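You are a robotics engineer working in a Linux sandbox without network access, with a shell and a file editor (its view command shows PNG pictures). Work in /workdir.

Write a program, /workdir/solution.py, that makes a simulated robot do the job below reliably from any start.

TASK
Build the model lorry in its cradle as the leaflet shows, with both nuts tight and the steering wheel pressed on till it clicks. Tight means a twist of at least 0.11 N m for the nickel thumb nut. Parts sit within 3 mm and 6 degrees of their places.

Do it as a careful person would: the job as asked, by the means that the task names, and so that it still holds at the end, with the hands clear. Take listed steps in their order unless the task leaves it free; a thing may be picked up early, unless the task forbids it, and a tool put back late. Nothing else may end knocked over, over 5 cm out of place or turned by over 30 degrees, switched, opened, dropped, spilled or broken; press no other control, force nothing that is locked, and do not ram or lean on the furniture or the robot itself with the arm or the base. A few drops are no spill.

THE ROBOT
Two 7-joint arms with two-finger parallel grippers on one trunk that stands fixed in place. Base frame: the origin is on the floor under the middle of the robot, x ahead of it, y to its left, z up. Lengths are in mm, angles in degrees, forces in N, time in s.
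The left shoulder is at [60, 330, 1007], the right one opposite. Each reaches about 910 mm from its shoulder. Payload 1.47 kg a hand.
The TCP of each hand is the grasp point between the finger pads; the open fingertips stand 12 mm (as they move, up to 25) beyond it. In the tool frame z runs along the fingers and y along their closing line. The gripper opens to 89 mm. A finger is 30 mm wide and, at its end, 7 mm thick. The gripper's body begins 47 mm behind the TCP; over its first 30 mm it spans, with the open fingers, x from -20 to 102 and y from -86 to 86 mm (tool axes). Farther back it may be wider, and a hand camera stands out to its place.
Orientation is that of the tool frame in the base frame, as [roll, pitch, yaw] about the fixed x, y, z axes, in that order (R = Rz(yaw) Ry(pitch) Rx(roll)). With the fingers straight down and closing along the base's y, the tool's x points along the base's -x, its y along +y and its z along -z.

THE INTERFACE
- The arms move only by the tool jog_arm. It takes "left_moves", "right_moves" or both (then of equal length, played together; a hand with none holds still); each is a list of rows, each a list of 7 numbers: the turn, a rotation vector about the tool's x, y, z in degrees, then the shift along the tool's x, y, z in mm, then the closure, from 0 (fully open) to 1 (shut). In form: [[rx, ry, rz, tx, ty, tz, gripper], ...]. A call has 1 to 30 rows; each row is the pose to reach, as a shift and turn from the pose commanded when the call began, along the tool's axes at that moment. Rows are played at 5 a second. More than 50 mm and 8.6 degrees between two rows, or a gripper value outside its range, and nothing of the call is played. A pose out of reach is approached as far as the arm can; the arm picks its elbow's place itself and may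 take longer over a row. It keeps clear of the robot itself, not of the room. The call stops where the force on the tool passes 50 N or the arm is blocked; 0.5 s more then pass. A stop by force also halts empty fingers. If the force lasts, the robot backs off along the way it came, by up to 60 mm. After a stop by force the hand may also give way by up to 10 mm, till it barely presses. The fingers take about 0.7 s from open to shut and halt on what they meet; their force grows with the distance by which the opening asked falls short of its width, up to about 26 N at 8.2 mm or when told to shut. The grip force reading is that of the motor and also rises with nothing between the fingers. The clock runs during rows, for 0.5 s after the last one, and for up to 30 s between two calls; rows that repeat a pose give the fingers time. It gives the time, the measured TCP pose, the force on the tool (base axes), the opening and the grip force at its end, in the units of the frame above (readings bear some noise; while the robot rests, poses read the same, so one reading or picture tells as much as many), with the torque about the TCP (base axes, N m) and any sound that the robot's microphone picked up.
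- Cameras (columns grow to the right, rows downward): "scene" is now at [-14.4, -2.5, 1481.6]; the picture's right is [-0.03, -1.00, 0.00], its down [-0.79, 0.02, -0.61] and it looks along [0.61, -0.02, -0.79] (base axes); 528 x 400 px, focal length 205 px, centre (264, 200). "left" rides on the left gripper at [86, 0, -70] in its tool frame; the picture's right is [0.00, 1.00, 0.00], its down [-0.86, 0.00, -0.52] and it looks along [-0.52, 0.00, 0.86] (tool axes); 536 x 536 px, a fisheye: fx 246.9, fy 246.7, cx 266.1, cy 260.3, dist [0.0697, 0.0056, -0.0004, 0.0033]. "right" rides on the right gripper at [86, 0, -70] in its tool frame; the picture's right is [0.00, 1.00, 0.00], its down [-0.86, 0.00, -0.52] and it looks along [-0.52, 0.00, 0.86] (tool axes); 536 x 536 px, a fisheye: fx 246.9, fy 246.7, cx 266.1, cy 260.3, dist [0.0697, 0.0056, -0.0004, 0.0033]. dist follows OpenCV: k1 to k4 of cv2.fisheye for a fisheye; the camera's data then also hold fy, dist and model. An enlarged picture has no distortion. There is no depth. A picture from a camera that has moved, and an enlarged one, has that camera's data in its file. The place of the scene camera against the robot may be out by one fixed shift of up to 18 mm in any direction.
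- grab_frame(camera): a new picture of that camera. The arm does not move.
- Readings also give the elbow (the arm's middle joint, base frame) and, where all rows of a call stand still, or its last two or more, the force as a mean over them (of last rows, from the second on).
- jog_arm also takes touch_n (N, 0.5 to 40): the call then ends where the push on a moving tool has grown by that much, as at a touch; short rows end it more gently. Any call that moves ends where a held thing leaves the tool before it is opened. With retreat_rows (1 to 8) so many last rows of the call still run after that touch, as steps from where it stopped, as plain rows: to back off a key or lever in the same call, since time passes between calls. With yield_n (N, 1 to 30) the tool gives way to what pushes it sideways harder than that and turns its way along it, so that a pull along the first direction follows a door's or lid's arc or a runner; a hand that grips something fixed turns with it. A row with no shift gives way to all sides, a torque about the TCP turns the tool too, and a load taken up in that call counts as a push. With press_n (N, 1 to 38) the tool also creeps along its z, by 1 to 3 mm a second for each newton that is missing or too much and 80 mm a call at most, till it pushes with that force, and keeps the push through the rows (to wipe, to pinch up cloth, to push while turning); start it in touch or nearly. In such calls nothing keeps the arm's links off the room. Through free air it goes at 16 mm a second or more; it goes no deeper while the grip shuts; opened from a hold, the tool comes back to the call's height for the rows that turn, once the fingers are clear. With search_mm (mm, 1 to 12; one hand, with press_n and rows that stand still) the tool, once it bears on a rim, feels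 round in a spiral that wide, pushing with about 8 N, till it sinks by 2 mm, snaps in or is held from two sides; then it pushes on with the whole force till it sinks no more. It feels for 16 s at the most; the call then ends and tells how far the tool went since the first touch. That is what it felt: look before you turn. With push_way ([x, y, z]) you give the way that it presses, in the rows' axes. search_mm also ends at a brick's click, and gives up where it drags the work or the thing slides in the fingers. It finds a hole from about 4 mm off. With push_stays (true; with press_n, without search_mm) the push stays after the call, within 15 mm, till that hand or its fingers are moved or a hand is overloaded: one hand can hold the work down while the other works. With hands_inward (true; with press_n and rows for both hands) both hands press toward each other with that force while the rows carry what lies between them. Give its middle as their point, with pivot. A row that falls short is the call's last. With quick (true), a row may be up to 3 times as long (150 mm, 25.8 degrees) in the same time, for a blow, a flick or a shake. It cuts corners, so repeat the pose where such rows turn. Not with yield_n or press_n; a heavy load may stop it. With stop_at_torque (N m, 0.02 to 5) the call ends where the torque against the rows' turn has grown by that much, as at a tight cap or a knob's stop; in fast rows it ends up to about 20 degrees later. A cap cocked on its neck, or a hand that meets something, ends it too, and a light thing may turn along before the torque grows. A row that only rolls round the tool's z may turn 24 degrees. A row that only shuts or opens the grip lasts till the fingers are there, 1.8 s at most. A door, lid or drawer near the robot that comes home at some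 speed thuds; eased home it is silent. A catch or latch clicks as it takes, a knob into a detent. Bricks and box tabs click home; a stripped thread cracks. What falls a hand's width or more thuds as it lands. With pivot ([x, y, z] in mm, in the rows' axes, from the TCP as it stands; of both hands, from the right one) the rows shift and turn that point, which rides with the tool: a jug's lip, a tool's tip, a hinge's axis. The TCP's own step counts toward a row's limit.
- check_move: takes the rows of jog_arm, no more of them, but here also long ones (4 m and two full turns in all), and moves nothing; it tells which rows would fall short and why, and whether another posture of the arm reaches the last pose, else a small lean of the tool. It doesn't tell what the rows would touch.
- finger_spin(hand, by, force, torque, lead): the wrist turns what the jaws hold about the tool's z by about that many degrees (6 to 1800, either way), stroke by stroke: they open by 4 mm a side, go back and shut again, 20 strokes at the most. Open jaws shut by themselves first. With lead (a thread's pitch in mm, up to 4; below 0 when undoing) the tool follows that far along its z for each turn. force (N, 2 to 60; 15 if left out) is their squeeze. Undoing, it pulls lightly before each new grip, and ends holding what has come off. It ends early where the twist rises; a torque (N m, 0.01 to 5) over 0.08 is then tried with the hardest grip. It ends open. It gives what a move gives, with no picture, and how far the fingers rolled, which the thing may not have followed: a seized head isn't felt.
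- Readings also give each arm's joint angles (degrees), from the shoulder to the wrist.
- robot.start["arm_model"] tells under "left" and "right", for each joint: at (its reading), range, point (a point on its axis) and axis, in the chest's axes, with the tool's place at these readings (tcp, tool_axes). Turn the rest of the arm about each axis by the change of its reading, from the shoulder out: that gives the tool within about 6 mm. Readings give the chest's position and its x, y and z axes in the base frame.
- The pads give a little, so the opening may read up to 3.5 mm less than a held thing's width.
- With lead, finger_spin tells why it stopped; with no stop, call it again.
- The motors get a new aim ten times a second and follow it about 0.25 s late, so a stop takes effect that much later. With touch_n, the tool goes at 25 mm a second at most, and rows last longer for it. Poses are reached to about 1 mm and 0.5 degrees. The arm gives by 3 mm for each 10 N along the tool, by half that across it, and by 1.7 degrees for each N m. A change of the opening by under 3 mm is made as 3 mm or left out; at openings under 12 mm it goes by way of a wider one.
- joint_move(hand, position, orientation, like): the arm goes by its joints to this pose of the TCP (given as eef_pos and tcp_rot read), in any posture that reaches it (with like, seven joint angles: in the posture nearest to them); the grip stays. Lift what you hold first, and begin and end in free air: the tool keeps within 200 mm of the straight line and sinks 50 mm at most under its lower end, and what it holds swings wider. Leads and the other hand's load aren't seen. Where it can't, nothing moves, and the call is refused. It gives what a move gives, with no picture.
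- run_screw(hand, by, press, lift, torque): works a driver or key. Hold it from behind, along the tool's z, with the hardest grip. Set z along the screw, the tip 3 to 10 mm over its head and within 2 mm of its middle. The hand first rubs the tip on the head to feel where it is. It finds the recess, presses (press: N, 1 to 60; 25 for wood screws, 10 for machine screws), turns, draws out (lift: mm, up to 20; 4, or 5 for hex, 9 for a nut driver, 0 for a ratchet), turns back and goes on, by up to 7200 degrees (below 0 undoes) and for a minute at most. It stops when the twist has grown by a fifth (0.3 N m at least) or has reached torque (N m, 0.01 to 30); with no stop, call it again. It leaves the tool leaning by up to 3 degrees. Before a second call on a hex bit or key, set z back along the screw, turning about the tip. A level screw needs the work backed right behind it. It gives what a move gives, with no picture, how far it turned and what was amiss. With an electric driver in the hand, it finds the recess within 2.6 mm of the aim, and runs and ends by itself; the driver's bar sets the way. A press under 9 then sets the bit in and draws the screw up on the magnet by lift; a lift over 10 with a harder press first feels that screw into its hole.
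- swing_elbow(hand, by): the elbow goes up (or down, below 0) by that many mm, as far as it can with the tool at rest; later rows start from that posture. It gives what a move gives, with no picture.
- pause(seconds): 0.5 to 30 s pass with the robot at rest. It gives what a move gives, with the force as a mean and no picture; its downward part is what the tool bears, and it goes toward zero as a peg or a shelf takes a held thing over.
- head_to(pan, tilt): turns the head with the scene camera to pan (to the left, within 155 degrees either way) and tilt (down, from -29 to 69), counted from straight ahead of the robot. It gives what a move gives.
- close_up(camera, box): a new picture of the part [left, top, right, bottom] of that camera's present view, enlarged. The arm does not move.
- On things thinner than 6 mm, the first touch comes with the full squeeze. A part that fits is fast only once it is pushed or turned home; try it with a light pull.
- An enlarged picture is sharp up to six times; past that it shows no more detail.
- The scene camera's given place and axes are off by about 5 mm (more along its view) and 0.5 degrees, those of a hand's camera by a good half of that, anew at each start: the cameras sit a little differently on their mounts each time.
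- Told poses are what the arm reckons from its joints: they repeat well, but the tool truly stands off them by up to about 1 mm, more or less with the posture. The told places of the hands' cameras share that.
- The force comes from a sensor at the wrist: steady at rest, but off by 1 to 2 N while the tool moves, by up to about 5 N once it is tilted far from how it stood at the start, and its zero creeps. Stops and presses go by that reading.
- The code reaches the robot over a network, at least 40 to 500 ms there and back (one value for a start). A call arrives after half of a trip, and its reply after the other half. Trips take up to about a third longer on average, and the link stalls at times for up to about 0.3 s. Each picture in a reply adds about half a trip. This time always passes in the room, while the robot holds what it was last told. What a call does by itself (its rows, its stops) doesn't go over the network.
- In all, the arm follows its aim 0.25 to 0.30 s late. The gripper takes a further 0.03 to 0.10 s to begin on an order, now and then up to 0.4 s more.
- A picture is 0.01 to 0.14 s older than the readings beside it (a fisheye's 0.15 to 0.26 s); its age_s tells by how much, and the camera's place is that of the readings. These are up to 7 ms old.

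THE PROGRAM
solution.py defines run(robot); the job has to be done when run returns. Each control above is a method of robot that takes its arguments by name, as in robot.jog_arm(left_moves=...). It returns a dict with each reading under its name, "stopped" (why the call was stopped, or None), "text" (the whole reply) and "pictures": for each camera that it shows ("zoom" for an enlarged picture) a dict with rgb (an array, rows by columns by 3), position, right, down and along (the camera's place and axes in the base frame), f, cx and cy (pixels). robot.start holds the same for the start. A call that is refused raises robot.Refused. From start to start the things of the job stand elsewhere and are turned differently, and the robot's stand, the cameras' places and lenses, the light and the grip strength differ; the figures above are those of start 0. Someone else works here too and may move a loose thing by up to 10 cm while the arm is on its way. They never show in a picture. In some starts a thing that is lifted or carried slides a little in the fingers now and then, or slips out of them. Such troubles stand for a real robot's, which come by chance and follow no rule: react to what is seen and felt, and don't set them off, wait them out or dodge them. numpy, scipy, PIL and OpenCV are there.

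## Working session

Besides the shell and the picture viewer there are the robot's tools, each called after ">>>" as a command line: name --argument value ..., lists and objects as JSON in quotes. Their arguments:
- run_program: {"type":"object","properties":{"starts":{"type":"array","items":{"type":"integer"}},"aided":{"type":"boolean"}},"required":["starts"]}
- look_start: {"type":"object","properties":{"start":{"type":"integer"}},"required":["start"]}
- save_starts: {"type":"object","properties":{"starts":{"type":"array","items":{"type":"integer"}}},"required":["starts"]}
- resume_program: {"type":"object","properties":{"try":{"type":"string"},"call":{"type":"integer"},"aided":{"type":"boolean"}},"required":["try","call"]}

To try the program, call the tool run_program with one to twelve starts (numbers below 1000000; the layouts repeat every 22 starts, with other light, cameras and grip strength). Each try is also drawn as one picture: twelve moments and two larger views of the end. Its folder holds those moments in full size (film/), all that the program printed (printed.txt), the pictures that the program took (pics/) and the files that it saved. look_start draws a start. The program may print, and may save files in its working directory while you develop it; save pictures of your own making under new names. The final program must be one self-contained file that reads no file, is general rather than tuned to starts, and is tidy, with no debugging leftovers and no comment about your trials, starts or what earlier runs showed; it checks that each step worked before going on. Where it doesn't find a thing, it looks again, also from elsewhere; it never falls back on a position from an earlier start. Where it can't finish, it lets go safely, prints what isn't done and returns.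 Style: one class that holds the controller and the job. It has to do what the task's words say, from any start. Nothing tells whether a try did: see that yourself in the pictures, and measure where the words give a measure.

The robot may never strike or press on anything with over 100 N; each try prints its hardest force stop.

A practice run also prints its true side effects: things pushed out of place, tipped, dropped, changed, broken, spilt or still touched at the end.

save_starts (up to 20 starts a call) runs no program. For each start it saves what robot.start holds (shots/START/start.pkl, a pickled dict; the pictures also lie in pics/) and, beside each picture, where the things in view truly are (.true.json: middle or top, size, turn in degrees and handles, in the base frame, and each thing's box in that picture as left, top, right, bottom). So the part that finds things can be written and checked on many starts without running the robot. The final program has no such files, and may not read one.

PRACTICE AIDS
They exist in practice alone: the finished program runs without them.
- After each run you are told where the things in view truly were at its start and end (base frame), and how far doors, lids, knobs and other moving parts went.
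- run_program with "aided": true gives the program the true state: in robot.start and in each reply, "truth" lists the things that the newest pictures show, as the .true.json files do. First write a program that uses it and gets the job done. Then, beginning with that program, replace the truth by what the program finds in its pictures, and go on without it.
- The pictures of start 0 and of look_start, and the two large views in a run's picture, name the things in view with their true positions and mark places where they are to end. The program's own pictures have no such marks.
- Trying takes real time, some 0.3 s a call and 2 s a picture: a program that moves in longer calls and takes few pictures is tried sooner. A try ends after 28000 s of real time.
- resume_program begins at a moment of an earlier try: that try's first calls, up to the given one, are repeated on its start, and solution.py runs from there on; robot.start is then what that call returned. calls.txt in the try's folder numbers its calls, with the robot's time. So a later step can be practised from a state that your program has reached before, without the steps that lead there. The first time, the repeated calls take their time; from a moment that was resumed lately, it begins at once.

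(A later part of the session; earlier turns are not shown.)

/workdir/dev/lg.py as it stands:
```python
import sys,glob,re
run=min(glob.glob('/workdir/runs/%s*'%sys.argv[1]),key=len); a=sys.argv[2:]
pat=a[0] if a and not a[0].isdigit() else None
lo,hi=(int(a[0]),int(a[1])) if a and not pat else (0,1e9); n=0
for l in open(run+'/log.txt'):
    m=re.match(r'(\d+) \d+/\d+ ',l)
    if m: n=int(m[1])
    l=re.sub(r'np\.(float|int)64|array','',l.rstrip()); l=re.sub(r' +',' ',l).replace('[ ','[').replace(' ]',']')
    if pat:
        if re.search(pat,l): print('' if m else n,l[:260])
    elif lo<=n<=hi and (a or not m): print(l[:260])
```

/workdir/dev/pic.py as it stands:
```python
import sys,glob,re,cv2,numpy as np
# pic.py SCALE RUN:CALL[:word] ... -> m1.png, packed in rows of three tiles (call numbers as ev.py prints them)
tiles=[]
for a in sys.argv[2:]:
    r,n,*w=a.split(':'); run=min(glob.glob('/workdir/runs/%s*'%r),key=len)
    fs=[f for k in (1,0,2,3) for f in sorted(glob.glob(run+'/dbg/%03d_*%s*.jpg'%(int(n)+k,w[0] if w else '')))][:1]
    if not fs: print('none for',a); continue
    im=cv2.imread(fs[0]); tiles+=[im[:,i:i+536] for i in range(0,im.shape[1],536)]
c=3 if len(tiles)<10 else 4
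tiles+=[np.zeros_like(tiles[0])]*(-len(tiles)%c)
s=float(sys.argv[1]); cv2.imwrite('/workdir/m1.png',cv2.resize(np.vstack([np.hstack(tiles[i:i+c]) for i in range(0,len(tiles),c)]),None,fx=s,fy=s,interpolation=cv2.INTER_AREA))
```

>>> resume_program --try "049_start14" --call 303

```text
start 14: the program ran to its end; ended at 681 s after 270 calls; force stops 0; side effects: none; picture: runs/051_start14/film.png
truly, at the start (base frame, mm): wheel set middle [309.0, -120.0, 759.0], turned -96.0 degrees; wheel set middle [439.0, -184.0, 759.0], turned 119.0 degrees; wheel set middle [270.0, -208.0, 759.0], turned -83.0 degrees; lorry chassis middle [320.0, -363.0, 767.0], turned -87.0 degrees; brass radiator middle [595.0, -185.0, 757.0], turned 94.0 degrees; teal bonnet middle [534.0, -266.0, 755.0], turned 153.0 degrees; red seat middle [363.0, -194.0, 753.0], turned 54.0 degrees; cream cab middle [392.0, -71.0, 769.0], turned 7.0 degrees; teal cab roof middle [533.0, -373.0, 747.0], turned -42.0 degrees; load bed middle [345.0, -618.0, 753.0], turned 103.0 degrees; side board middle [451.0, -572.0, 758.0], turned -69.0 degrees; side board middle [485.0, -559.0, 758.0], turned -69.0 degrees; end board middle [519.0, -546.0, 758.0], turned -69.0 degrees; end board middle [552.0, -533.0, 758.0], turned -69.0 degrees; steering wheel middle [562.0, -59.0, 744.0], turned -176.0 degrees; nickel thumb nut middle [333.0, -500.0, 745.0], turned 101.0 degrees
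truly, at the end (base frame, mm): wheel set middle [433.0, -287.0, 769.0], turned -90.0 degrees; wheel set middle [432.0, -381.0, 769.0], turned 90.0 degrees; wheel set middle [433.0, -424.0, 769.0], turned -90.0 degrees; lorry chassis middle [433.0, -355.0, 789.0], turned -90.0 degrees; brass radiator middle [595.0, -185.0, 757.0], turned 94.0 degrees; teal bonnet middle [534.0, -266.0, 755.0], turned 153.0 degrees; red seat middle [363.0, -194.0, 753.0], turned 54.0 degrees; cream cab middle [392.0, -71.0, 769.0], turned 7.0 degrees; teal cab roof middle [533.0, -373.0, 747.0], turned -42.0 degrees; load bed middle [433.0, -404.0, 798.0], turned 91.0 degrees; side board middle [451.0, -572.0, 758.0], turned -69.0 degrees; side board middle [485.0, -559.0, 758.0], turned -69.0 degrees; end board middle [519.0, -546.0, 758.0], turned -69.0 degrees; end board middle [552.0, -533.0, 758.0], turned -69.0 degrees; steering wheel middle [562.0, -59.0, 744.0], turned -176.0 degrees; nickel thumb nut middle [433.0, -429.0, 800.0], turned 40.0 degrees
15 260 ....J ....J BBBBJ 
15 220 ....J ....J JJJJJ 
15 190 BBBBJ ....J JJJJJ 
15 160 JJJJJ ....J JJJJJ 
15 130 JJJJJ ....J JJJJJ 
15 100 JJJJJ BBBBB JJJJJ 
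-30 260 ..J.J ..J.J ..J.J 
-30 220 ..J.J ..J.J JJJJJ 
-30 190 BBJBJ ..J.J JJJJJ 
-30 160 JJJJJ ..J.J JJJJJ 
-30 130 JJJJJ BBJ.J JJJJJ 
-30 100 JJJJJ BBJBB JJJJJ 
50 260 ....J ....J BBBBJ 
50 220 ....J ....J JJJJJ 
50 190 BBBBJ ..B.J JJJJJ 
50 160 JJJJJ BBBBJ JJJJJ 
50 130 JJJJJ BBBBJ JJJJJ 
50 100 JJJJJ BBBBB JJJJJ
```

```bash
cd /workdir; grep -a -E '^(15|50) (190|130|100) (0|-20) (0|-120)' runs/051_start14/log.txt | cut -c1-330
```

```text
15 190 0 0 right hand would fall short: row 2 (row 2: the arm would meet the robot's body; short by 20.0 mm and 0.0 degrees; another posture of the arm reaches the last pose)
15 190 0 -120 right hand would fall short: row 1, 2 (row 1: joint 2, 7 at its end (1 is at the shoulder); short by 12.0 mm and 8.0 degrees; another posture of the arm reaches the last pose)
15 190 -20 -120 right hand would fall short: row 2 (row 2: joint 2, 7 at its end (1 is at the shoulder); short by 21.0 mm and 0.0 degrees; another posture of the arm reaches the last pose)
15 130 0 0 right hand would fall short: row 2 (row 2: joint 2, 4 at its end (1 is at the shoulder); short by 82.0 mm and 0.0 degrees; another posture of the arm reaches the last pose)
15 130 0 -120 right hand would fall short: row 1, 2 (row 1: joint 2, 7 at its end (1 is at the shoulder); short by 35.0 mm and 17.0 degrees; no clear posture reaches the last pose from here; it does with the tool turned by [-13.0, -8.0, 0.0] degrees about the base axes)
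15 130 -20 -120 right hand would fall short: row 2 (row 2: joint 2, 7 at its end (1 is at the shoulder); short by 31.0 mm and 0.0 degrees; another posture of the arm reaches the last pose)
15 100 0 0 right hand would fall short: row 1, 2 (row 1: joint 2, 4 at its end (1 is at the shoulder); short by 40.0 mm and 14.0 degrees; no clear posture reaches the last pose from here)
15 100 0 -120 right hand would fall short: row 1, 2 (row 1: joint 2, 7 at its end (1 is at the shoulder); short by 56.0 mm and 25.0 degrees; no clear posture reaches the last pose from here)
15 100 -20 0 right hand would fall short: row 2 (row 2: the arm would meet the robot's body; short by 59.0 mm and 0.0 degrees; no clear posture reaches the last pose from here)
15 100 -20 -120 right hand would fall short: row 2 (row 2: the arm would meet the robot's body; short by 64.0 mm and 0.0 degrees; no clear posture reaches the last pose from here)
50 190 0 0 right hand would fall short: row 2 (row 2: the arm would meet the robot's body; short by 60.0 mm and 0.0 degrees; no clear posture reaches the last pose from here; it does with the tool turned by [10.0, 12.0, 0.0] degrees about the base axes)
50 190 0 -120 right hand would fall short: row 1, 2 (row 1: joint 2, 7 at its end (1 is at the shoulder); short by 22.0 mm and 12.0 degrees; no clear posture reaches the last pose from here; it does with the tool turned by [-5.0, 14.0, 0.0] degrees about the base axes)
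50 190 -20 -120 right hand would fall short: row 2 (row 2: joint 2, 7 at its end (1 is at the shoulder); short by 21.0 mm and 0.0 degrees; another posture of the arm reaches the last pose)
50 130 0 0 right hand would fall short: row 1, 2 (row 1: joint 2, 4 at its end (1 is at the shoulder); short by 10.0 mm and 2.0 degrees; no clear posture reaches the last pose from here)
50 130 0 -120 right hand would fall short: row 1, 2 (row 1: joint 2, 7 at its end (1 is at the shoulder); short by 75.0 mm and 37.0 degrees; no clear posture reaches the last pose from here)
50 130 -20 0 right hand would fall short: row 2 (row 2: the arm would meet the robot's body; short by 9.0 mm and 0.0 degrees; no clear posture reaches the last pose from here)
50 130 -20 -120 right hand would fall short: row 2 (row 2: joint 2, 7 at its end (1 is at the shoulder); short by 31.0 mm and 0.0 degrees; no clear posture reaches the last pose from here)
50 100 0 0 right hand would fall short: row 1, 2 (row 1: joint 2, 4 at its end (1 is at the shoulder); short by 70.0 mm and 14.0 degrees; no clear posture reaches the last pose from here)
50 100 0 -120 right hand would fall short: row 1, 2 (row 1: joint 2, 7 at its end (1 is at the shoulder); short by 103.0 mm and 50.0 degrees; no clear posture reaches the last pose from here)
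50 100 -20 0 right hand would fall short: row 2 (row 2: the arm would meet the robot's body; short by 50.0 mm and 0.0 degrees; no clear posture reaches the last pose from here)
50 100 -20 -120 right hand would fall short: row 2 (row 2: the arm would meet the robot's body; short by 56.0 mm and 0.0 degrees; no clear posture reaches the last pose from here)
```

```bash
cd /workdir; python3 dev/ev.py 049_start17 | grep -a -n -E 'SETBACK|INJECT|locate|board' | cut -c1-200 | head -100
```

```text
24:71 found board holder [808.28 -160.93 739.73] 140.4 0.68
75:252 SETBACK the nut slipped out of the fingers
77:264 locate nut 0.58 [589.35 -170.69 744.47] 0.0
90:329 plan end board (right, c9.7 w1, tip, [-7.41, -0, 2.83], [-39.58, 30, -0], [46.04, 30, 0], goal 0 room 10.0) (+1)
91:334 refit end board [0.89 0.89 0.89] [-0.69 -0.78 0.02] -0.01
92:334 plan end board (right, c9.2 w1, tip, [-7.41, -0, 2.83], [-39.59, 30, -0], [46.04, 30, 0], goal 0 room 10.0) 
95:351 placed end board [0.8 0.8 0.8 0.78]
97:351 plan end board (right, c12.0 w41, tip, [0, -0.54, 21.07], [50.42, 30, 0], [-44.03, 30, 0], goal 0 room 10.2) 
98:354 refit end board [0.68 0.68 0.68] [-0.02 -0.35 0.03] 0.06
99:354 plan end board (right, c11.9 w41, tip, [0, -0.54, 21.07], [50.48, 30, 0], [-44.03, 30, 0], goal 0 room 10.4) 
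103:370 placed end board [0.79 0.79 0.81 0.77]
105:370 plan side board (right, c4.6 w1, tip, [-0.63, -0, 6.06], [-39.58, 10, -0], [-44.05, 10, 0], goal 0 room 11.6) (+1)
106:373 refit side board [0.93 0.93 0.93] [-0.94 -0.44 -0.02] -0.01
107:373 plan side board (right, c4.5 w1, tip, [-0.63, -0, 6.06], [-39.6, 10, 0], [-44.05, 10, 0], goal 0 room 11.6) 
109:385 INJECT side board height 75.0 w 0.0
110:386 SETBACK the side board slipped out of the fingers
111:389 search side board [[594.54, -56.05, 803.67]]
112:398 locate side board 0.65 [643.23 -67.62 816.4] 10.63
115:401 placed end board [0.36 0.54 0.35 0.25]
117:404 placed end board [0.77 0.77 0.76 0.73]
119:404 plan side board (right, c2.9 w1, tip, [0, -0, 8], [-42.97, 10.62, 0.41], [136.02, 0, 0], goal 0 room 17.1) 
120:407 refit side board [0.69 0.69 0.69] [0.09 -0.35 0.01] 0.0
121:407 plan side board (right, c2.7 w1, tip, [0, -0, 8], [-42.96, 10.62, 0.41], [136.02, 0, 0], goal 0 room 17.1) 
123:416 INJECT side board height 95.0 w 0.0
124:417 SETBACK the side board slipped out of the fingers
125:420 search side board [[765.74, 11.27, 748.98], [596.58, -59.04, 803.23], [786.61, 46.96, 748.57]]
126:431 locate side board 1.08 [767.89 11.24 740.37] 90.0
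129:437 placed end board [0.43 0.39 0.43 0.36]
131:440 placed end board [0.76 0.76 0.75 0.71]
133:440 plan side board (right, c25.4 w28, tip, [-32.83, -11.62, 14], [62.18, 50, 0], [-129.58, -40, -0], goal 2 room 7.2) (+2)
134:443 refit side board [0.91 0.91 0.91] [-0.08 0.59 -0.08] 0.36
135:443 plan side board None 
136:443 SETBACK no hold suits the side board
137:445 plan side board (right, c21.6 w28, tip, [23.03, -9.89, 14], [62.54, 40, 0], [62.54, 40, 0], goal 0 room 3.4) (+3)
138:447 refit side board [0.93 0.93 0.93] [0.04 0.09 0.09] -0.06
139:447 plan side board (right, c21.1 w28, tip, [23.03, -9.89, 14], [62.48, 40, 0], [62.54, 40, 0], goal 0 room 3.5) 
141:455 INJECT side board height 44.0 w 0.0
142:456 SETBACK the side board slipped out of the fingers
143:461 search side board [[765.11, 19.46, 749.73], [853.67, 102.03, 749.13], [604.1, -54.39, 802.62]]
144:470 locate side board 1.04 [763.2 17.26 740.37] 90.0
147:475 placed end board [0.44 0.44 0.43 0.37]
149:478 placed end board [0.76 0.76 0.76 0.73]
154:478 plan side board (right, c25.3 w28, tip, [-32.83, -11.62, 14], [58.46, 50, 0], [-129.58, -40, -0], goal 2 room 9.0) (+2)
156:485 refit side board [0.87 0.87 0.87] [0.14 0.84 -0.15] 0.31
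157:485 plan side board None 
158:485 SETBACK no hold suits the side board
159:487 plan side board (right, c21.8 w28, tip, [23.03, -9.89, 14], [58.77, 40, 0], [-76.23, 40, -0], goal 1 room 4.4) (+3)
160:489 refit side board [0.94 0.94 0.94] [-0.09 -0.48 -0.02] -0.07
161:489 plan side board (right, c22.0 w28, tip, [23.03, -9.89, 14], [58.7, 40, 0], [-76.23, 40, -0], goal 1 room 4.8) 
163:503 search side board [[554.66, -247.21, 749.73], [593.63, -105.64, 791.66]]
164:512 locate side board 1.12 [554.68 -247.04 740.37] 90.0
171:521 placed end board [0.36 0.36 0.36 0.31]
173:524 placed end board [0.79 0.79 0.78 0.75]
175:524 plan side board (right, c20.4 w28, tip, [-8.66, -5.45, 14], [103.94, -20, 0], [50.42, 70, 0], goal 2 room 20.0) (+2)
176:527 refit side board [1.01 1.01 1.01] [0.36 -0.82 -0.11] -0.07
177:527 plan side board (right, c20.7 w28, tip, [-8.66, 5.45, 14], [103.86, -20, 0], [50.42, 70, 0], goal 2 room 20.0) 
182:619 search side board [[597.9, -61.61, 801.03]]
183:628 locate side board 0.13 [598.08 -70.62 782.95] 78.87
184:637 locate side board 0.61 [774.41 -203.19 790.61] 89.98
187:640 placed end board [0.41 0.41 0.41 0.34]
189:643 placed end board [0.76 0.76 0.75 0.73]
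191:643 plan side board (right, c10.5 w1, tip, [6.11, -0, 8.83], [-39.4, 50.02, -0.15], [135.95, -40, 0], goal 0 room 8.9) 
192:646 refit side board [0.69 0.69 0.68] [-0.25 -0.78 -0.09] 1.08
193:646 plan side board (right, c10.3 w1, tip, [6.11, -0, 8.83], [-38.32, 50.02, -0.15], [135.95, -40, 0], goal 0 room 8.9) 
198:749 SETBACK the side board does not go onto its seat
199:760 search side board [[594.41, -107.76, 790.23]]
200:769 locate side board 0.15 [602.12 -71.02 782.18] 78.24
201:778 locate side board 0.85 [574.47 -280.92 753.47] 0.0
204:781 placed end board [0.36 0.36 0.36 0.31]
206:784 placed end board [0.75 0.76 0.75 0.73]
208:784 plan side board (right, c2.1 w1, tip, [-0, 0, 8], [-59.02, 0, -0], [-44.17, -0, 0], goal 0 room 20.0) 
209:787 refit side board [0.89 0.89 0.89] [-0.28 -0.39 -0.07] 0.1
210:787 plan side board (right, c1.8 w1, tip, [-0, 0, 8], [-58.91, 0, -0], [-44.17, -0, 0], goal 0 room 20.0) 
213:803 placed side board [0.86 0.86 0.85 0.81]
215:803 plan side board (right, c6.8 w1, tip, [-5.21, -0, 4.92], [-39.58, 20, -0], [-44.24, 20, 0], goal 0 room 8.4) 
216:806 refit side board [0.93 0.93 0.93] [-0.5 -1.38 -0.01] 0.22
217:806 plan side board (right, c6.7 w1, tip, [-5.21, -0, 4.92], [-39.36, 20, -0], [-44.24, 20, 0], goal 0 room 8.4) 
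220:823 placed side board [0.91 0.91 0.91 0.9]
226:835 INJECT seat height 64.0 w 0.0
227:836 SETBACK the seat slipped out of the fingers
229:850 locate seat 1.11 [520.85 113.25 745.47] 90.0
231:855 placed side board [0.81 0.81 0.81 0.75]
233:858 placed side board [0.78 0.78 0.78 0.73]
245:892 locate seat 1.14 [478.75 122.92 745.82] 0.0
247:897 placed side board [0.81 0.81 0.81 0.76]
249:900 placed side board [0.78 0.78 0.78 0.72]
276:987 INJECT steering wheel height 44.0 w 0.0
277:988 SETBACK the steering wheel slipped out of the fingers
279:1000 locate steering wheel 0.91 [632.32 104.16 747.32] 0.0
```

```bash
cd /workdir; python3 dev/pic.py 0.8 049_start17:370:placed 049_start17:401:placed 049_start17:437:placed 049_start17:781:placed 049_start17:398:locate; python3 dev/ev.py 049_start17 395 442 | cut -c1-200
```

```text
398 locate side board 0.65 [643.23 -67.62 816.4] 10.63
398 sits [-2.26 -0.94 8.55] [-0.51 10.62 1.14] aside 0.8 rise 17.1
398 sits [-2.26 -53.34 8.55] [-0.51 10.62 1.14] aside 53.2 rise 17.1
401 placed end board [0.36 0.54 0.35 0.25]
401 sits [-0.81 1.26 -0.53] [-0.19 0 -0.08] aside 1.5 rise -0.5
404 placed end board [0.77 0.77 0.76 0.73]
404 sits [0.05 0.47 0.13] [0.12 -0.17 0.12] aside 0.4 rise 0.2
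404 plan side board (right, c2.9 w1, tip, [0, -0, 8], [-42.97, 10.62, 0.41], [136.02, 0, 0], goal 0 room 17.1) 
407 refit side board [0.69 0.69 0.69] [0.09 -0.35 0.01] 0.0
407 plan side board (right, c2.7 w1, tip, [0, -0, 8], [-42.96, 10.62, 0.41], [136.02, 0, 0], goal 0 room 17.1) 
413 grasp [-0.23 -0.16 -0.27]
416 INJECT side board height 95.0 w 0.0
417 SETBACK the side board slipped out of the fingers
420 search side board [[765.74, 11.27, 748.98], [596.58, -59.04, 803.23], [786.61, 46.96, 748.57]]
431 locate side board 1.08 [767.89 11.24 740.37] 90.0
431 sits [-48.32 -148.53 -53.46] [-76.17 57.24 -57.24] aside 148.8 rise -52.6
431 sits [-48.32 -200.93 -53.46] [-76.17 57.24 -57.24] aside 200.1 rise -52.6
437 placed end board [0.43 0.39 0.43 0.36]
437 sits [-0.41 -0.13 -0.29] [-1 -0.1 0.05] aside 0.4 rise -0.2
440 placed end board [0.76 0.76 0.75 0.71]
440 sits [0.26 0.49 0.18] [0.05 -0.25 -0.14] aside 0.5 rise 0.3
```

View /workdir/m1.png

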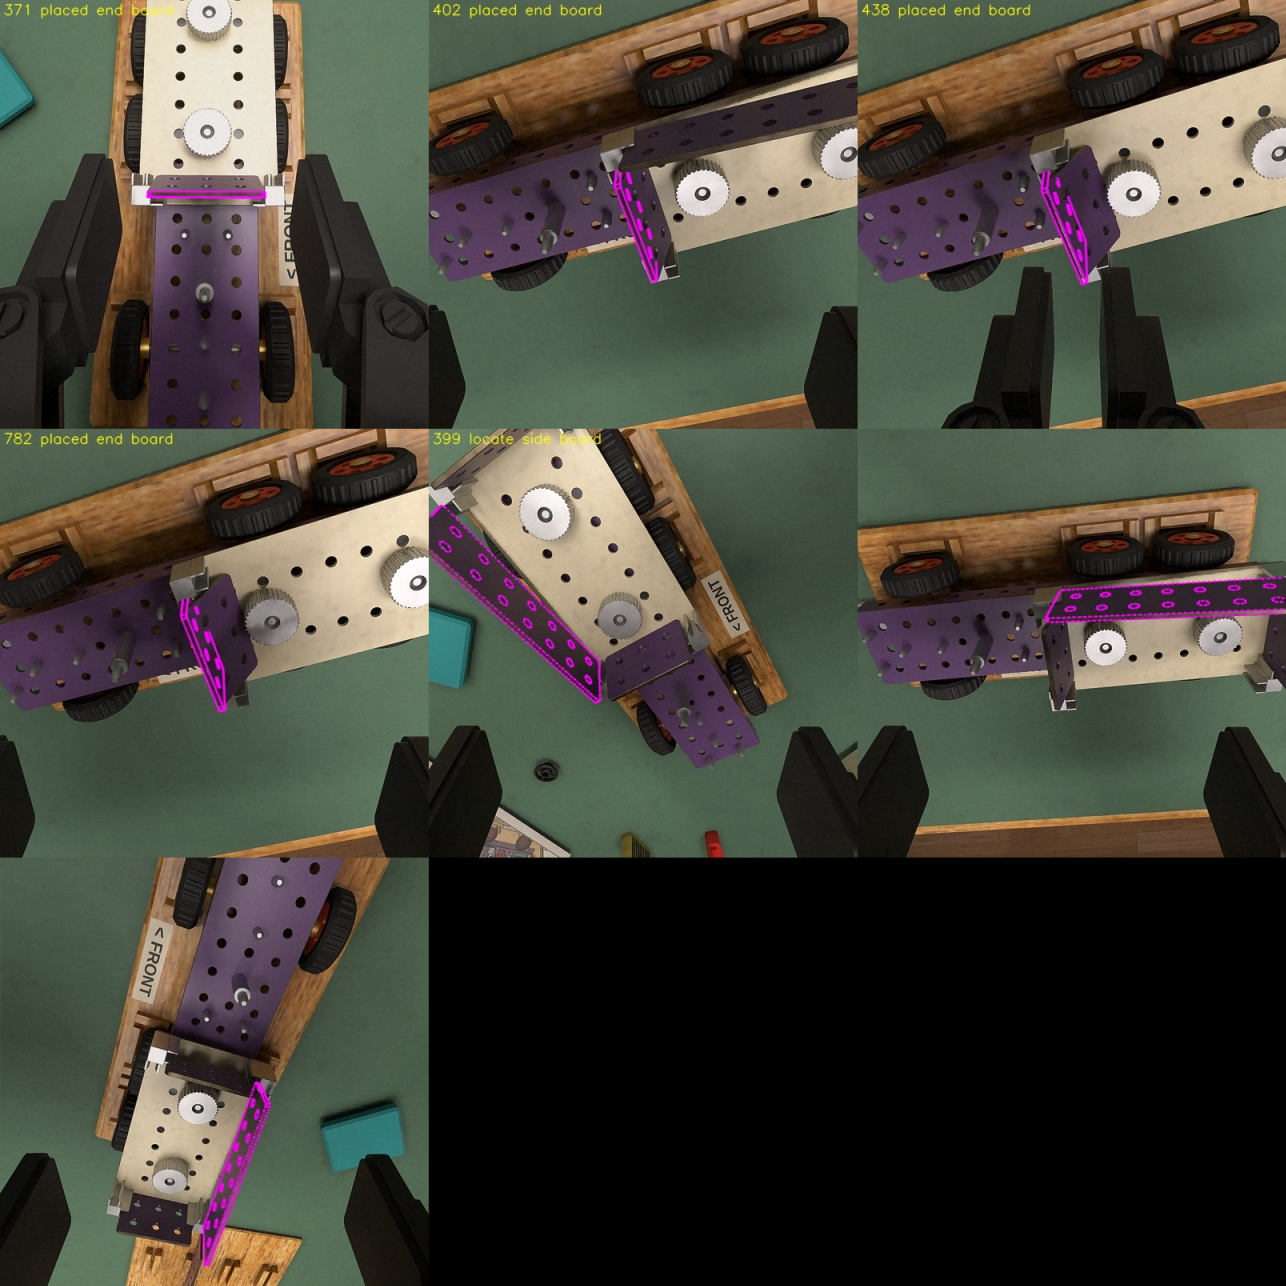

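```bash
cd /workdir; python3 dev/lg.py 049_start17 354 388 | cut -c1-230; ls runs/049_start17/dbg | grep -E '^3[678]'
```

```text
354 454/833 jog_a r 9 [835.7, -127.7, 831.3] [-179.9, -30.4, 50.6] w 65.3 F [0.3, 0.7, 0.1] [-12, 80, 64, 44, -50, 52, -29]
 refit end board [0.68 0.68 0.68] [-0.02 -0.35 0.03] 0.06
plan end board ('right', 'c11.9 w41', 'tip', ([0. , -0.54, 21.07]), ([50.48, 30. , 0.]), ([-44.03, 30. , 0.]), 'goal 0 room 10.4')
356 456/836 jog_a r 2 [835.7, -127.6, 831.4] [-179.9, -30.4, 50.6] w 65.3 F [0.4, 0.5, 0.0] [-12, 80, 64, 44, -50, 52, -29]
357 457/839 jog_a r 5 [835.2, -128.3, 808.1] [179.7, -30.0, 50.7] w 55.1 F [0.0, 1.1, 0.3] [-12, 81, 63, 45, -50, 51, -29]
358 457/841 jog_a r 2 {'touch_n': 3} [835.1, -128.7, 792.4] [179.7, -29.9, 50.7] w 55.1 F [0.2, 0.4, 0.3] [-11, 83, 62, 44, -50, 50, -30]
359 458/842 jog_a r 4 {'touch_n': 3} [836.2, -128.5, 785.6] [179.7, -30.0, 50.7] w 55.1 F [0.5, 0.5, 0.5] [-11, 84, 62, 43, -50, 49, -30]
360 458/845 jog_a r 2 [836.1, -128.4, 785.7] [179.7, -30.0, 50.7] w 42.1 F [0.2, 0.8, 0.5] [-11, 84, 62, 43, -50, 49, -30]
grasp [-0.12 -0.58 -0.17] [0.19 -0. 0.19] 42.1
361 459/846 jog_a r 3 [836.4, -128.0, 830.4] [179.7, -30.0, 50.8] w 42.1 F [0.1, 0.2, 0.0] [-11, 79, 62, 44, -48, 52, -29]
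362 461/851 jog_a r 17 [547.9, -10.7, 869.4] [179.5, -30.0, -43.5] w 42.1 F [-0.3, 0.6, 0.3] [8, 35, 44, 98, -59, 71, 120]
 truth in hand [-3.58 -0.23 29.5] tilt 0
 apparent 4.07 SLID
 hand end board [0.68 0.85] [-7.48 0.18 -2.27] [-0. -14.11 0.01]
 lorry 0.7 [0.31 -0.55 -0.31] [-0.01 -0. -0.03]
error [30.12 -29.97] [-9.42 -10.45 -0.39]
364 463/853 jog_a r 2 [547.9, -10.7, 869.5] [179.5, -30.1, -43.5] w 42.1 F [0.0, 0.6, 0.2] [8, 35, 44, 98, -59, 70, 120]
365 464/855 jog_a r 6 [577.7, -41.0, 857.0] [-179.8, -44.1, -44.2] w 42.1 F [-0.9, 0.3, 0.3] [14, 37, 37, 99, -71, 74, 127]
 truth in hand [-3.34 -1.28 28.96] tilt 14
 apparent 0.08
 hand end board [0.77 0.81] [0.06 0.08 0.01] [-0. -0.01 0.01]
 lorry 0.68 [0.04 -0. 0.13] [-0. -0. 0.02]
error [0.28 0.36] [-0.09 0.06 -0.08]
367 466/858 jog_a r 2 [577.7, -41.2, 854.1] [-179.8, -44.1, -44.2] w 42.1 F [-0.8, 0.6, 0.2] [14, 37, 37, 99, -71, 74, 127]
hover [0.28 0.56] [-0.12 0.09 0.03]
368 468/863 jog_a r 20 {'touch_n': 2} [578.0, -40.8, 836.0] [-179.8, -44.1, -44.2] w 42.1 F [-0.9, 0.4, 0.6] [14, 39, 36, 99, -73, 73, 129]
down 0.3 [0.02 -0.16 0.64]
369 469/864 jog_a r 2 [577.1, -40.5, 835.7] [-179.6, -44.3, -44.4] w 49.9 F [-1.0, 0.7, 0.2] [15, 39, 36, 100, -73, 73, 129]
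370 470/866 jog_a r 2 [577.6, -40.6, 867.0] [-179.5, -44.3, -44.4] w 49.9 F [-1.0, 0.6, 0.3] [13, 36, 39, 99, -71, 75, 126]
 lorry 0.76 [-0.06 -0.31 -0.45] [-0.01 -0. -0.]
 placed end board [0.79 0.79 0.81 0.77]
 sits [-0.37 1.04 0.11] [-0.05 -0.15 0.06] aside 1.1 rise 0.2
plan side board ('right', 'c6.7 w1', 'tip', ([-5.21, -0. , 4.92]), ([-39.58, 20. , -0.]), ([-44.05, 20. , 0.]), 'goal 0 room 10.3')
plan side board ('right', 'c4.6 w1', 'tip', ([-0.63, -0. , 6.06]), ([-39.58, 10. , -0.]), ([-44.05, 10. , 0.]), 'goal 0 room 11.6')
372 474/870 jog_a r 2 [577.6, -40.6, 866.6] [-179.6, -44.3, -44.4] w 49.9 F [-0.9, 0.6, 0.3] [13, 36, 39, 99, -71, 75, 126]
373 475/874 jog_a r 11 [717.9, -232.2, 811.0] [-180.0, -10.3, -39.4] w 13.3 F [0.4, 1.1, 0.5] [-18, 52, 43, 80, -49, 59, 76]
 refit side board [0.93 0.93 0.93] [-0.94 -0.44 -0.02] -0.01
plan side board ('right', 'c4.5 w1', 'tip', ([-0.63, -0. , 6.06]), ([-39.6, 10. , 0.]), ([-44.05, 10. , 0.]), 'goal 0 room 11.6')
375 477/876 jog_a r 2 [718.0, -232.2, 813.5] [-180.0, -10.3, -39.4] w 13.3 F [0.3, 1.3, 0.4] [-19, 52, 43, 80, -48, 59, 75]
376 477/879 jog_a r 6 [770.9, -200.1, 806.8] [-180.0, -10.3, -39.4] w 19.2 F [0.0, 1.4, 0.2] [-6, 65, 39, 54, -47, 68, 70]
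377 478/880 jog_a r 2 {'touch_n': 3} [771.0, -200.3, 795.8] [-180.0, -10.3, -39.4] w 18.7 F [0.4, 1.0, 0.9] [-6, 65, 39, 55, -47, 66, 70]
378 478/882 jog_a r 3 {'touch_n': 3} [771.0, -200.4, 789.3] [-180.0, -10.3, -39.4] w 18.7 F [0.0, 1.0, 0.4] [-6, 66, 38, 55, -48, 66, 70]
379 479/884 jog_a r 2 [771.0, -200.3, 789.5] [-180.0, -10.3, -39.4] w 2.1 F [0.3, 1.1, 0.3] [-6, 66, 38, 55, -48, 66, 70]
grasp [-0.23 0.11 -0.49] [-0.03 -0.3 0.19] 2.1
380 480/885 jog_a r 3 [771.0, -199.9, 834.4] [-180.0, -10.3, -39.4] w 2.1 F [0.3, 1.6, 0.0] [-5, 62, 39, 53, -45, 70, 69]
381 482/889 jog_a r 12 [609.3, -35.7, 892.5] [180.0, -10.4, -43.9] w 2.1 F [0.3, 1.2, 0.4] [-3, 41, 48, 85, -43, 69, 98]
 truth in hand [-2.03 -0.97 31.67] tilt 0
 apparent 0.69
 hand side board [0.59 0.58] [0.01 -0.24 0.01] [0.01 -0. 0.02]
 lorry 0.72 [-0.5 0.66 0.43] [-0. 0.01 -0.02]
error [31.56 -30.05] [0.31 0.3 -0.28]
383 484/891 jog_a r 2 [609.3, -35.8, 896.9] [180.0, -10.4, -43.9] w 2.1 F [-0.6, 1.3, 0.0] [-3, 41, 48, 85, -42, 69, 98]
384 485/894 jog_a r 6 [641.3, -65.5, 860.8] [-179.9, -9.6, -44.0] w 14.0 F [0.5, 1.4, 0.3] [-5, 46, 46, 83, -45, 66, 95]
385 486/895 jog_a r 2 [641.3, -65.5, 860.9] [-179.9, -9.6, -44.0] w 0.0 F [0.2, 1.2, 0.3] [-5, 46, 46, 83, -45, 66, 95]
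INJECT side board height 75.0 w 0.0
386 486/897 jog_a r 2 [641.3, -65.5, 860.9] [-179.9, -9.6, -44.0] w 12.7 F [0.5, 1.2, 0.7] [-5, 46, 46, 83, -45, 66, 95]
SETBACK the side board slipped out of the fingers
387 487/898 jog_a r 2 [641.0, -64.7, 890.9] [-179.9, -9.6, -43.9] w 12.7 F [0.0, 0.9, -0.3] [-5, 44, 47, 81, -43, 70, 93]
388 487/900 jog_a r 2 [641.1, -64.9, 890.5] [-179.9, -9.6, -44.0] w 12.7 F [0.2, 0.9, -0.1] [-5, 44, 47, 81, -43, 70, 93]
363_hand_end_board.jpg
363_hand_end_board.pkl
363_lorry.jpg
366_hand_end_board.jpg
366_hand_end_board.pkl
366_lorry.jpg
371_lorry.jpg
371_placed_end_board.jpg
371_placed_end_board.pkl
374_refit_side_board.jpg
374_refit_side_board.pkl
382_hand_side_board.jpg
382_hand_side_board.pkl
382_lorry.jpg
```

```bash
cd /workdir; python3 dev/pic.py 1.0 049_start17:354:refit 049_start17:362:hand 049_start17:365:hand; cat src/1_geo.py
```

```text
import itertools
from types import SimpleNamespace

import cv2
import numpy as np
from numpy.lib.stride_tricks import sliding_window_view
from scipy.ndimage import center_of_mass, gaussian_filter, maximum_filter
from scipy.optimize import least_squares
from scipy.spatial import ConvexHull, cKDTree
from scipy.spatial.transform import Rotation

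AHEAD, LEFT, UP = np.eye(3)


# ---------------------------------------------------------------- poses and cameras

def wrap(angle, period=360.0):
    return (angle + period / 2) % period - period / 2


def pose(position=(0, 0, 0), turn=(0, 0, 0)):
    """A 4x4 pose from a position and a rotation vector in degrees."""
    T = np.eye(4)
    T[:3, :3] = Rotation.from_rotvec(turn, degrees=True).as_matrix()
    T[:3, 3] = position
    return T


def flat(x=0.0, y=0.0, z=0.0, yaw=0.0):
    return pose((x, y, z), (0, 0, yaw))


def inverse(T):
    return np.linalg.inv(T)


def moved(T, points):
    return np.asarray(points, float) @ T[:3, :3].T + T[:3, 3]


def yaw_of(T):
    return np.degrees(np.arctan2(T[1, 0], T[0, 0]))


def tilt_of(axis):
    return np.degrees(np.arccos(np.clip(axis[..., 2], -1, 1)))


def turn_of(T):
    return Rotation.from_matrix(T[:3, :3]).as_rotvec(degrees=True)


def nudged(T, step):
    """T shifted by step[:3] and turned about its own origin by step[3:], in its parent's axes."""
    out = pose(turn=step[3:6]) @ T
    out[:3, 3] = T[:3, 3] + step[:3]
    return out


def project(view, points):
    """Pixels of points in a view (a picture with the 4x4 pose of its camera)."""
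    x, y, z = moved(inverse(view.pose), points).T
    if view.dist is None:
        scale = 1 / np.maximum(z, 1e-3)
    else:
        radius = np.hypot(x, y) + 1e-9
        angle = np.arctan2(radius, z)
        scale = angle * np.polyval([*view.dist[::-1], 1], angle ** 2) / radius
    return np.stack([view.cx + view.fx * scale * x, view.cy + view.fy * scale * y], -1)


def shows(view, point, margin=0):
    """Whether a point lies in a view, at least so many pixels from its border."""
    pixel = project(view, [point])[0]
    return ((pixel > margin) & (pixel < np.array(view.rgb.shape[1::-1]) - margin)).all()


def rays_of(view, pixels):
    """Unit rays through pixels of an undistorted view."""
    u, v = np.atleast_2d(pixels).T
    rays = np.stack([(u - view.cx) / view.fx, (v - view.cy) / view.fy, np.ones_like(u)], -1) @ view.pose[:3, :3].T
    return rays / np.linalg.norm(rays, axis=1, keepdims=True)


def on_level(view, pixels, z):
    """Where the rays through pixels meet the level z."""
    rays = rays_of(view, pixels)
    return view.pose[:3, 3] + rays * ((z - view.pose[2, 3]) / rays[:, 2])[:, None]


def seen_from(view, frame):
    """The same view with its camera given in another frame."""
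    screens = [(shape, inverse(frame) @ T) for shape, T in view.screens]
    return SimpleNamespace(**{**vars(view), "pose": inverse(frame) @ view.pose, "screens": screens})


# ---------------------------------------------------------------- shapes

def box(x0, x1, y0, y1, z0, z1):
    return np.array(list(itertools.product((x0, x1), (y0, y1), (z0, z1))), float)


def circle(x, y, z, radius, sides=24):
    angle = np.arange(sides) * 2 * np.pi / sides
    return np.stack([x + radius * np.cos(angle), y + radius * np.sin(angle), np.full(sides, float(z))], -1)


def oblong(x0, x1, y0, y1, z, corner=0.0):
    """A level rectangle, its corners cut off by the given length."""
    if not corner:
        return np.array([(x0, y0, z), (x1, y0, z), (x1, y1, z), (x0, y1, z)], float)
    c = corner
    outline = [(x0 + c, y0), (x1 - c, y0), (x1, y0 + c), (x1, y1 - c), (x1 - c, y1), (x0 + c, y1), (x0, y1 - c), (x0, y0 + c)]
    return np.array([(x, y, z) for x, y in outline], float)


def turned(x, y, *rings):
    """A round, upright solid through rings of (height, radius)."""
    return np.vstack([circle(x, y, z, radius) for z, radius in rings])


def axes(points, order):
    """Points that were drawn in the axes `order` (for instance 'xzy'), put into x, y, z."""
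    return points[:, [order.index(name) for name in "xyz"]]


def mirrored(solids, *names):
    for name in names:
        solids = solids + [s * [-1 if axis == name else 1 for axis in "xyz"] for s in solids]
    return solids


def planes_of(solid):
    equations = ConvexHull(solid).equations
    return equations[np.unique(equations.round(4), axis=0, return_index=True)[1]]


def skin_of(solid, faces, spacing=3.5):
    """Points of a lattice that lie just inside the surface of a convex solid."""
    ticks = [np.linspace(low, high, int((high - low) / spacing) + 2) for low, high in zip(solid.min(0), solid.max(0))]
    points = np.stack(np.meshgrid(*ticks), -1).reshape(-1, 3)
    height = (points @ faces[:, :3].T + faces[:, 3]).max(1)
    return points[(height < 0.05) & (height > -2)]


def make_shape(solids, marks=(), holes=(), spacing=1.0):
    """Sample the edges of convex solids, and of marks and holes given as (outline, face normal)."""
    lines, first = [], 0
    for solid in solids:
        hull = ConvexHull(solid)
        for face, neighbours in enumerate(hull.neighbors):
            for corner, other in enumerate(neighbours):
                a, b = hull.equations[face, :3], hull.equations[other, :3]
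                if other > face and a @ b < 0.9999:
                    lines.append((*(np.delete(hull.simplices[face], corner) + first), a, b, 0.6 * (a @ b < 0.9)))
        first += len(solid)
    for number, (outline, normal) in enumerate([*marks, *holes]):
        for i in range(len(outline)):
            j = (i + 1) % len(outline)
            inward = outline.mean(0) - (outline[i] + outline[j]) / 2
            if number < len(marks):
                lines.append((first + i, first + j, normal, normal, 1.0))
            else:
                lines.append((first + i, first + j, normal, inward / np.linalg.norm(inward), 0.3))
        first += len(outline)
    corners = np.vstack([*solids, *(outline for outline, _ in [*marks, *holes])])
    i, j, side_a, side_b, crease = (np.array(column) for column in zip(*lines))
    length = np.linalg.norm(corners[j] - corners[i], axis=1)
    count = np.ceil(length / spacing).astype(int)
    line = np.repeat(np.arange(len(lines)), count)
    share = np.concatenate([(np.arange(n) + 0.5) / n for n in count])[:, None]
    points = corners[i[line]] * (1 - share) + corners[j[line]] * share
    planes = [planes_of(solid) for solid in solids]
    keep = np.ones(len(points), bool)
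    for near, far in ((side_a, side_b), (side_b, side_a)):
        across = near[line] - far[line] * (near[line] * far[line]).sum(1, keepdims=True)
        beyond = points + 0.2 * across / (np.linalg.norm(across, axis=1, keepdims=True) + 1e-9) - 0.05 * far[line]
        for faces in planes:
            keep &= ~((beyond @ faces[:, :3].T + faces[:, 3] < 0).all(1) & (i[line] < sum(map(len, solids))))
    line = line[keep]
    return SimpleNamespace(
        solids=solids, planes=planes, corners=np.vstack(solids), points=points[keep],
        along=(corners[j] - corners[i])[line] / length[line, None], side_a=side_a[line], side_b=side_b[line],
        crease=crease[line], span=(length / count / spacing)[line],
        cloud=np.vstack([points[keep], *map(skin_of, solids, planes)]))


def merged(members):
    """One shape from several, given as (shape, pose)."""
    solids = [moved(T, solid) for shape, T in members for solid in shape.solids]
    whole = SimpleNamespace(solids=solids, corners=np.vstack(solids),
                            planes=[faces @ inverse(T) for shape, T in members for faces in shape.planes],
                            points=np.vstack([moved(T, shape.points) for shape, T in members]))
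    for name in ("along", "side_a", "side_b"):
        setattr(whole, name, np.vstack([getattr(shape, name) @ T[:3, :3].T for shape, T in members]))
    for name in ("crease", "span"):
        setattr(whole, name, np.concatenate([getattr(shape, name) for shape, _ in members]))
    return whole


def cast(eye, rays, screens):
    """How far unit rays from the eye run till they meet a screen, given as (shape, pose), and which one they meet."""
    depth, met = np.full(len(rays), np.inf), np.full(len(rays), -1)
    for number, (shape, T) in enumerate(screens):
        origin, local = moved(inverse(T), eye), rays @ T[:3, :3]
        for solid, faces in zip(shape.solids, shape.planes):
            middle = solid.mean(0)
            towards = middle - origin
            near = np.flatnonzero(towards @ towards - (local @ towards) ** 2 < ((solid - middle) ** 2).sum(1).max())
            slope = local[near] @ faces[:, :3].T
            reach = -(faces[:, :3] @ origin + faces[:, 3] + 0.05) / np.where(abs(slope) < 1e-9, 1e-9, slope)
            enter = np.where(slope <= -1e-9, reach, 0).max(1)
            hit = enter < np.minimum(np.where(slope > -1e-9, reach, np.inf).min(1), depth[near])
            depth[near[hit]], met[near[hit]] = enter[hit], number
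    return depth, met


def hidden(points, eye, screens):
    distance = np.linalg.norm(points - eye, axis=1)
    return cast(eye, (points - eye) / distance[:, None], screens)[0] < distance - 0.3


# ---------------------------------------------------------------- fitting shapes to pictures

def visible_edges(shape, T, view, screens=(), most=900):
    """The edge samples of a shape that a view shows: points, pixels, normals (pixels per mm), weights."""
    eye = view.pose[:3, 3]
    towards = moved(inverse(T), eye) - shape.points
    front_a, front_b = (shape.side_a * towards).sum(1) > 0, (shape.side_b * towards).sum(1) > 0
    weight = np.where(front_a != front_b, 1.0, front_a * shape.crease) * shape.span
    index = np.flatnonzero(weight > 0)
    points = moved(T, shape.points[index])
    pixels = project(view, points)
    inside = ((pixels > 3) & (pixels < np.array(view.rgb.shape[1::-1]) - 4)).all(1)
    index, points, pixels = index[inside], points[inside], pixels[inside]
    keep = np.flatnonzero(~hidden(points, eye, [(shape, T), *screens, *view.screens]))
    keep = keep[np.linspace(0, len(keep) - 1, min(len(keep), most)).astype(int)]
    index, points, pixels = index[keep], points[keep], pixels[keep]
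    across = np.cross(shape.along[index] @ T[:3, :3].T, points - eye)
    length = np.linalg.norm(across, axis=1) + 1e-9
    across /= length[:, None]
    tangent = project(view, points + 0.01 * shape.along[index] @ T[:3, :3].T) - pixels
    tangent /= np.linalg.norm(tangent, axis=1, keepdims=True) + 1e-12
    normal = tangent[:, ::-1] * [1, -1]
    normal *= ((project(view, points + 0.01 * across) - pixels) * normal).sum(1, keepdims=True) * 100
    weight = weight[index] * length / np.linalg.norm(points - eye, axis=1)
    return SimpleNamespace(points=points, pixels=pixels, across=across, normal=normal, weight=weight, index=index)


def edge_strength(view, edges, offsets):
    """Colour contrast (0 to 1) across each edge sample at the given offsets in mm."""
    if not len(edges.points):
        return np.zeros((0, len(offsets)), np.float32)
    pitch = (offsets[1] - offsets[0]) * np.median(np.linalg.norm(edges.normal, axis=1))
    blur = max(0.8, 0.7 * pitch)
    image = cv2.GaussianBlur(view.rgb.astype(np.float32), (0, 0), blur)
    unit = edges.normal / (np.linalg.norm(edges.normal, axis=1, keepdims=True) + 1e-9)
    spots = edges.pixels[:, None] + offsets[:, None] * edges.normal[:, None]

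    def sample(shift):
        maps = [(spots + (shift * unit + side * unit[:, ::-1] * [1, -1])[:, None]).astype(np.float32)
                for side in (-2 * blur, 0, 2 * blur)]
        return sum(cv2.remap(image, m, None, cv2.INTER_LINEAR, borderMode=cv2.BORDER_REPLICATE) for m in maps) / 3

    ahead, behind = sample(blur), sample(-blur)
    step, level = ahead - behind, (ahead + behind) / 2 + 12
    brightness = level.mean(2, keepdims=True)
    shade = step.mean(2, keepdims=True) / brightness
    tint = (step - shade * level) / brightness
    contrast = shade[..., 0] ** 2 + 3 * (tint ** 2).sum(2)
    if view.mask is None:
        return np.sqrt(contrast)
    return np.sqrt(contrast) * cv2.remap(view.mask, spots.astype(np.float32), None, cv2.INTER_LINEAR)


def edge_rows(shape, T, views, screens, offsets, most=900):
    """Contrast profiles of all visible samples, their weights and how they move with the pose."""
    found = [visible_edges(shape, T, view, screens, most) for view in views]
    contrast = np.vstack([edge_strength(view, edges, offsets) for view, edges in zip(views, found)])
    across = np.vstack([edges.across for edges in found])
    lever = np.vstack([edges.points for edges in found]) - T[:3, 3]
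    slopes = np.hstack([across, np.radians(np.cross(lever, across))])
    return contrast, np.concatenate([edges.weight for edges in found]), slopes, found


def saturated(contrast):
    return contrast ** 2 / (contrast ** 2 + 0.1 ** 2)


def search(shape, T, views, reach, screens=(), pitch=0.5):
    """The best pose on a grid round T; reach gives the half range of each of the six freedoms."""
    radius = np.linalg.norm(shape.corners - shape.corners.mean(0), axis=1).max()
    unit = np.repeat([1.0, np.radians(radius)], 3)
    counts = np.round(np.asarray(reach) * unit / pitch).astype(int)
    grid = np.array(list(itertools.product(*(range(-n, n + 1) for n in counts)))) * pitch / unit
    half = int(np.linalg.norm(counts[:3]) + counts[3:].sum()) + 3
    contrast, weight, slopes, _ = edge_rows(shape, T, views, screens, np.arange(-half, half + 1) * pitch, 400)
    if len(weight) < 8:
        return T, 0.0
    gain = saturated(contrast)
    gain = (gain - 0.7 * cv2.blur(gain, (7, 1))) * weight[:, None] / weight.sum()
    rows = (np.arange(len(weight)) * gain.shape[1])[:, None]
    scores = np.concatenate([
        gain.ravel()[rows + np.clip(np.rint(slopes @ part.T / pitch).astype(int) + half, 0, 2 * half)].sum(0)
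        for part in np.array_split(grid, len(grid) // 2000 + 1)])
    return nudged(T, grid[scores.argmax()]), scores.max()


def peaks_of(contrast, offsets):
    """Sub-sample places of the profiles' maxima and their worth (0 where there is no maximum)."""
    left, middle, right = contrast[:, :-2], contrast[:, 1:-1], contrast[:, 2:]
    top = (middle > left) & (middle >= right)
    shift = np.where(top, (left - right) / np.minimum(2 * (left - 2 * middle + right), -1e-9), 0)
    return offsets[1:-1] + shift * (offsets[1] - offsets[0]), top * saturated(middle)


def nearest_peaks(places, worth, expected, width):
    merit = worth * np.exp(-0.5 * ((places - expected[:, None]) / width) ** 2)
    best = merit.argmax(1)
    rows = np.arange(len(best))
    return places[rows, best], merit[rows, best]


def refine(shape, T, views, freedom, screens=(), grain=0.12):
    """Settle T on the picture's edges; freedom is how far each of the six may be off. Gives pose and score."""
    freedom, offsets = np.asarray(freedom, float), np.arange(-16, 17) * grain
    total, score = np.zeros(6), 0.0
    for widths in ((6, 5, 4, 3), (3, 2.5, 2, 2, 2)):
        contrast, weight, slopes, _ = edge_rows(shape, T, views, screens, offsets)
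        if len(weight) < 8:
            return T, 0.0
        places, worth = peaks_of(contrast, offsets)
        step = np.zeros(6)
        for width in np.repeat(widths, 2):
            target, merit = nearest_peaks(places, worth, slopes @ step, width * grain)
            trust = weight * merit / (6 * grain) ** 2
            stiff = 1 / (freedom + 1e-6) ** 2
            step = np.linalg.solve(slopes.T * trust @ slopes + np.diag(stiff), slopes.T @ (trust * target) - stiff * total)
        T, total, score = nudged(T, step), total + step, np.average(merit, weights=weight)
    return T, score


def apparent_gap(shape, one, other, view):
    """How far apart, in mm, the edges of a shape appear in a view at two poses."""
    edges = visible_edges(shape, one, view)
    shifts = ((moved(other @ inverse(one), edges.points) - edges.points) * edges.across).sum(1)
    return np.sqrt((edges.weight * shifts ** 2).sum() / (edges.weight.sum() + 1e-9))
```

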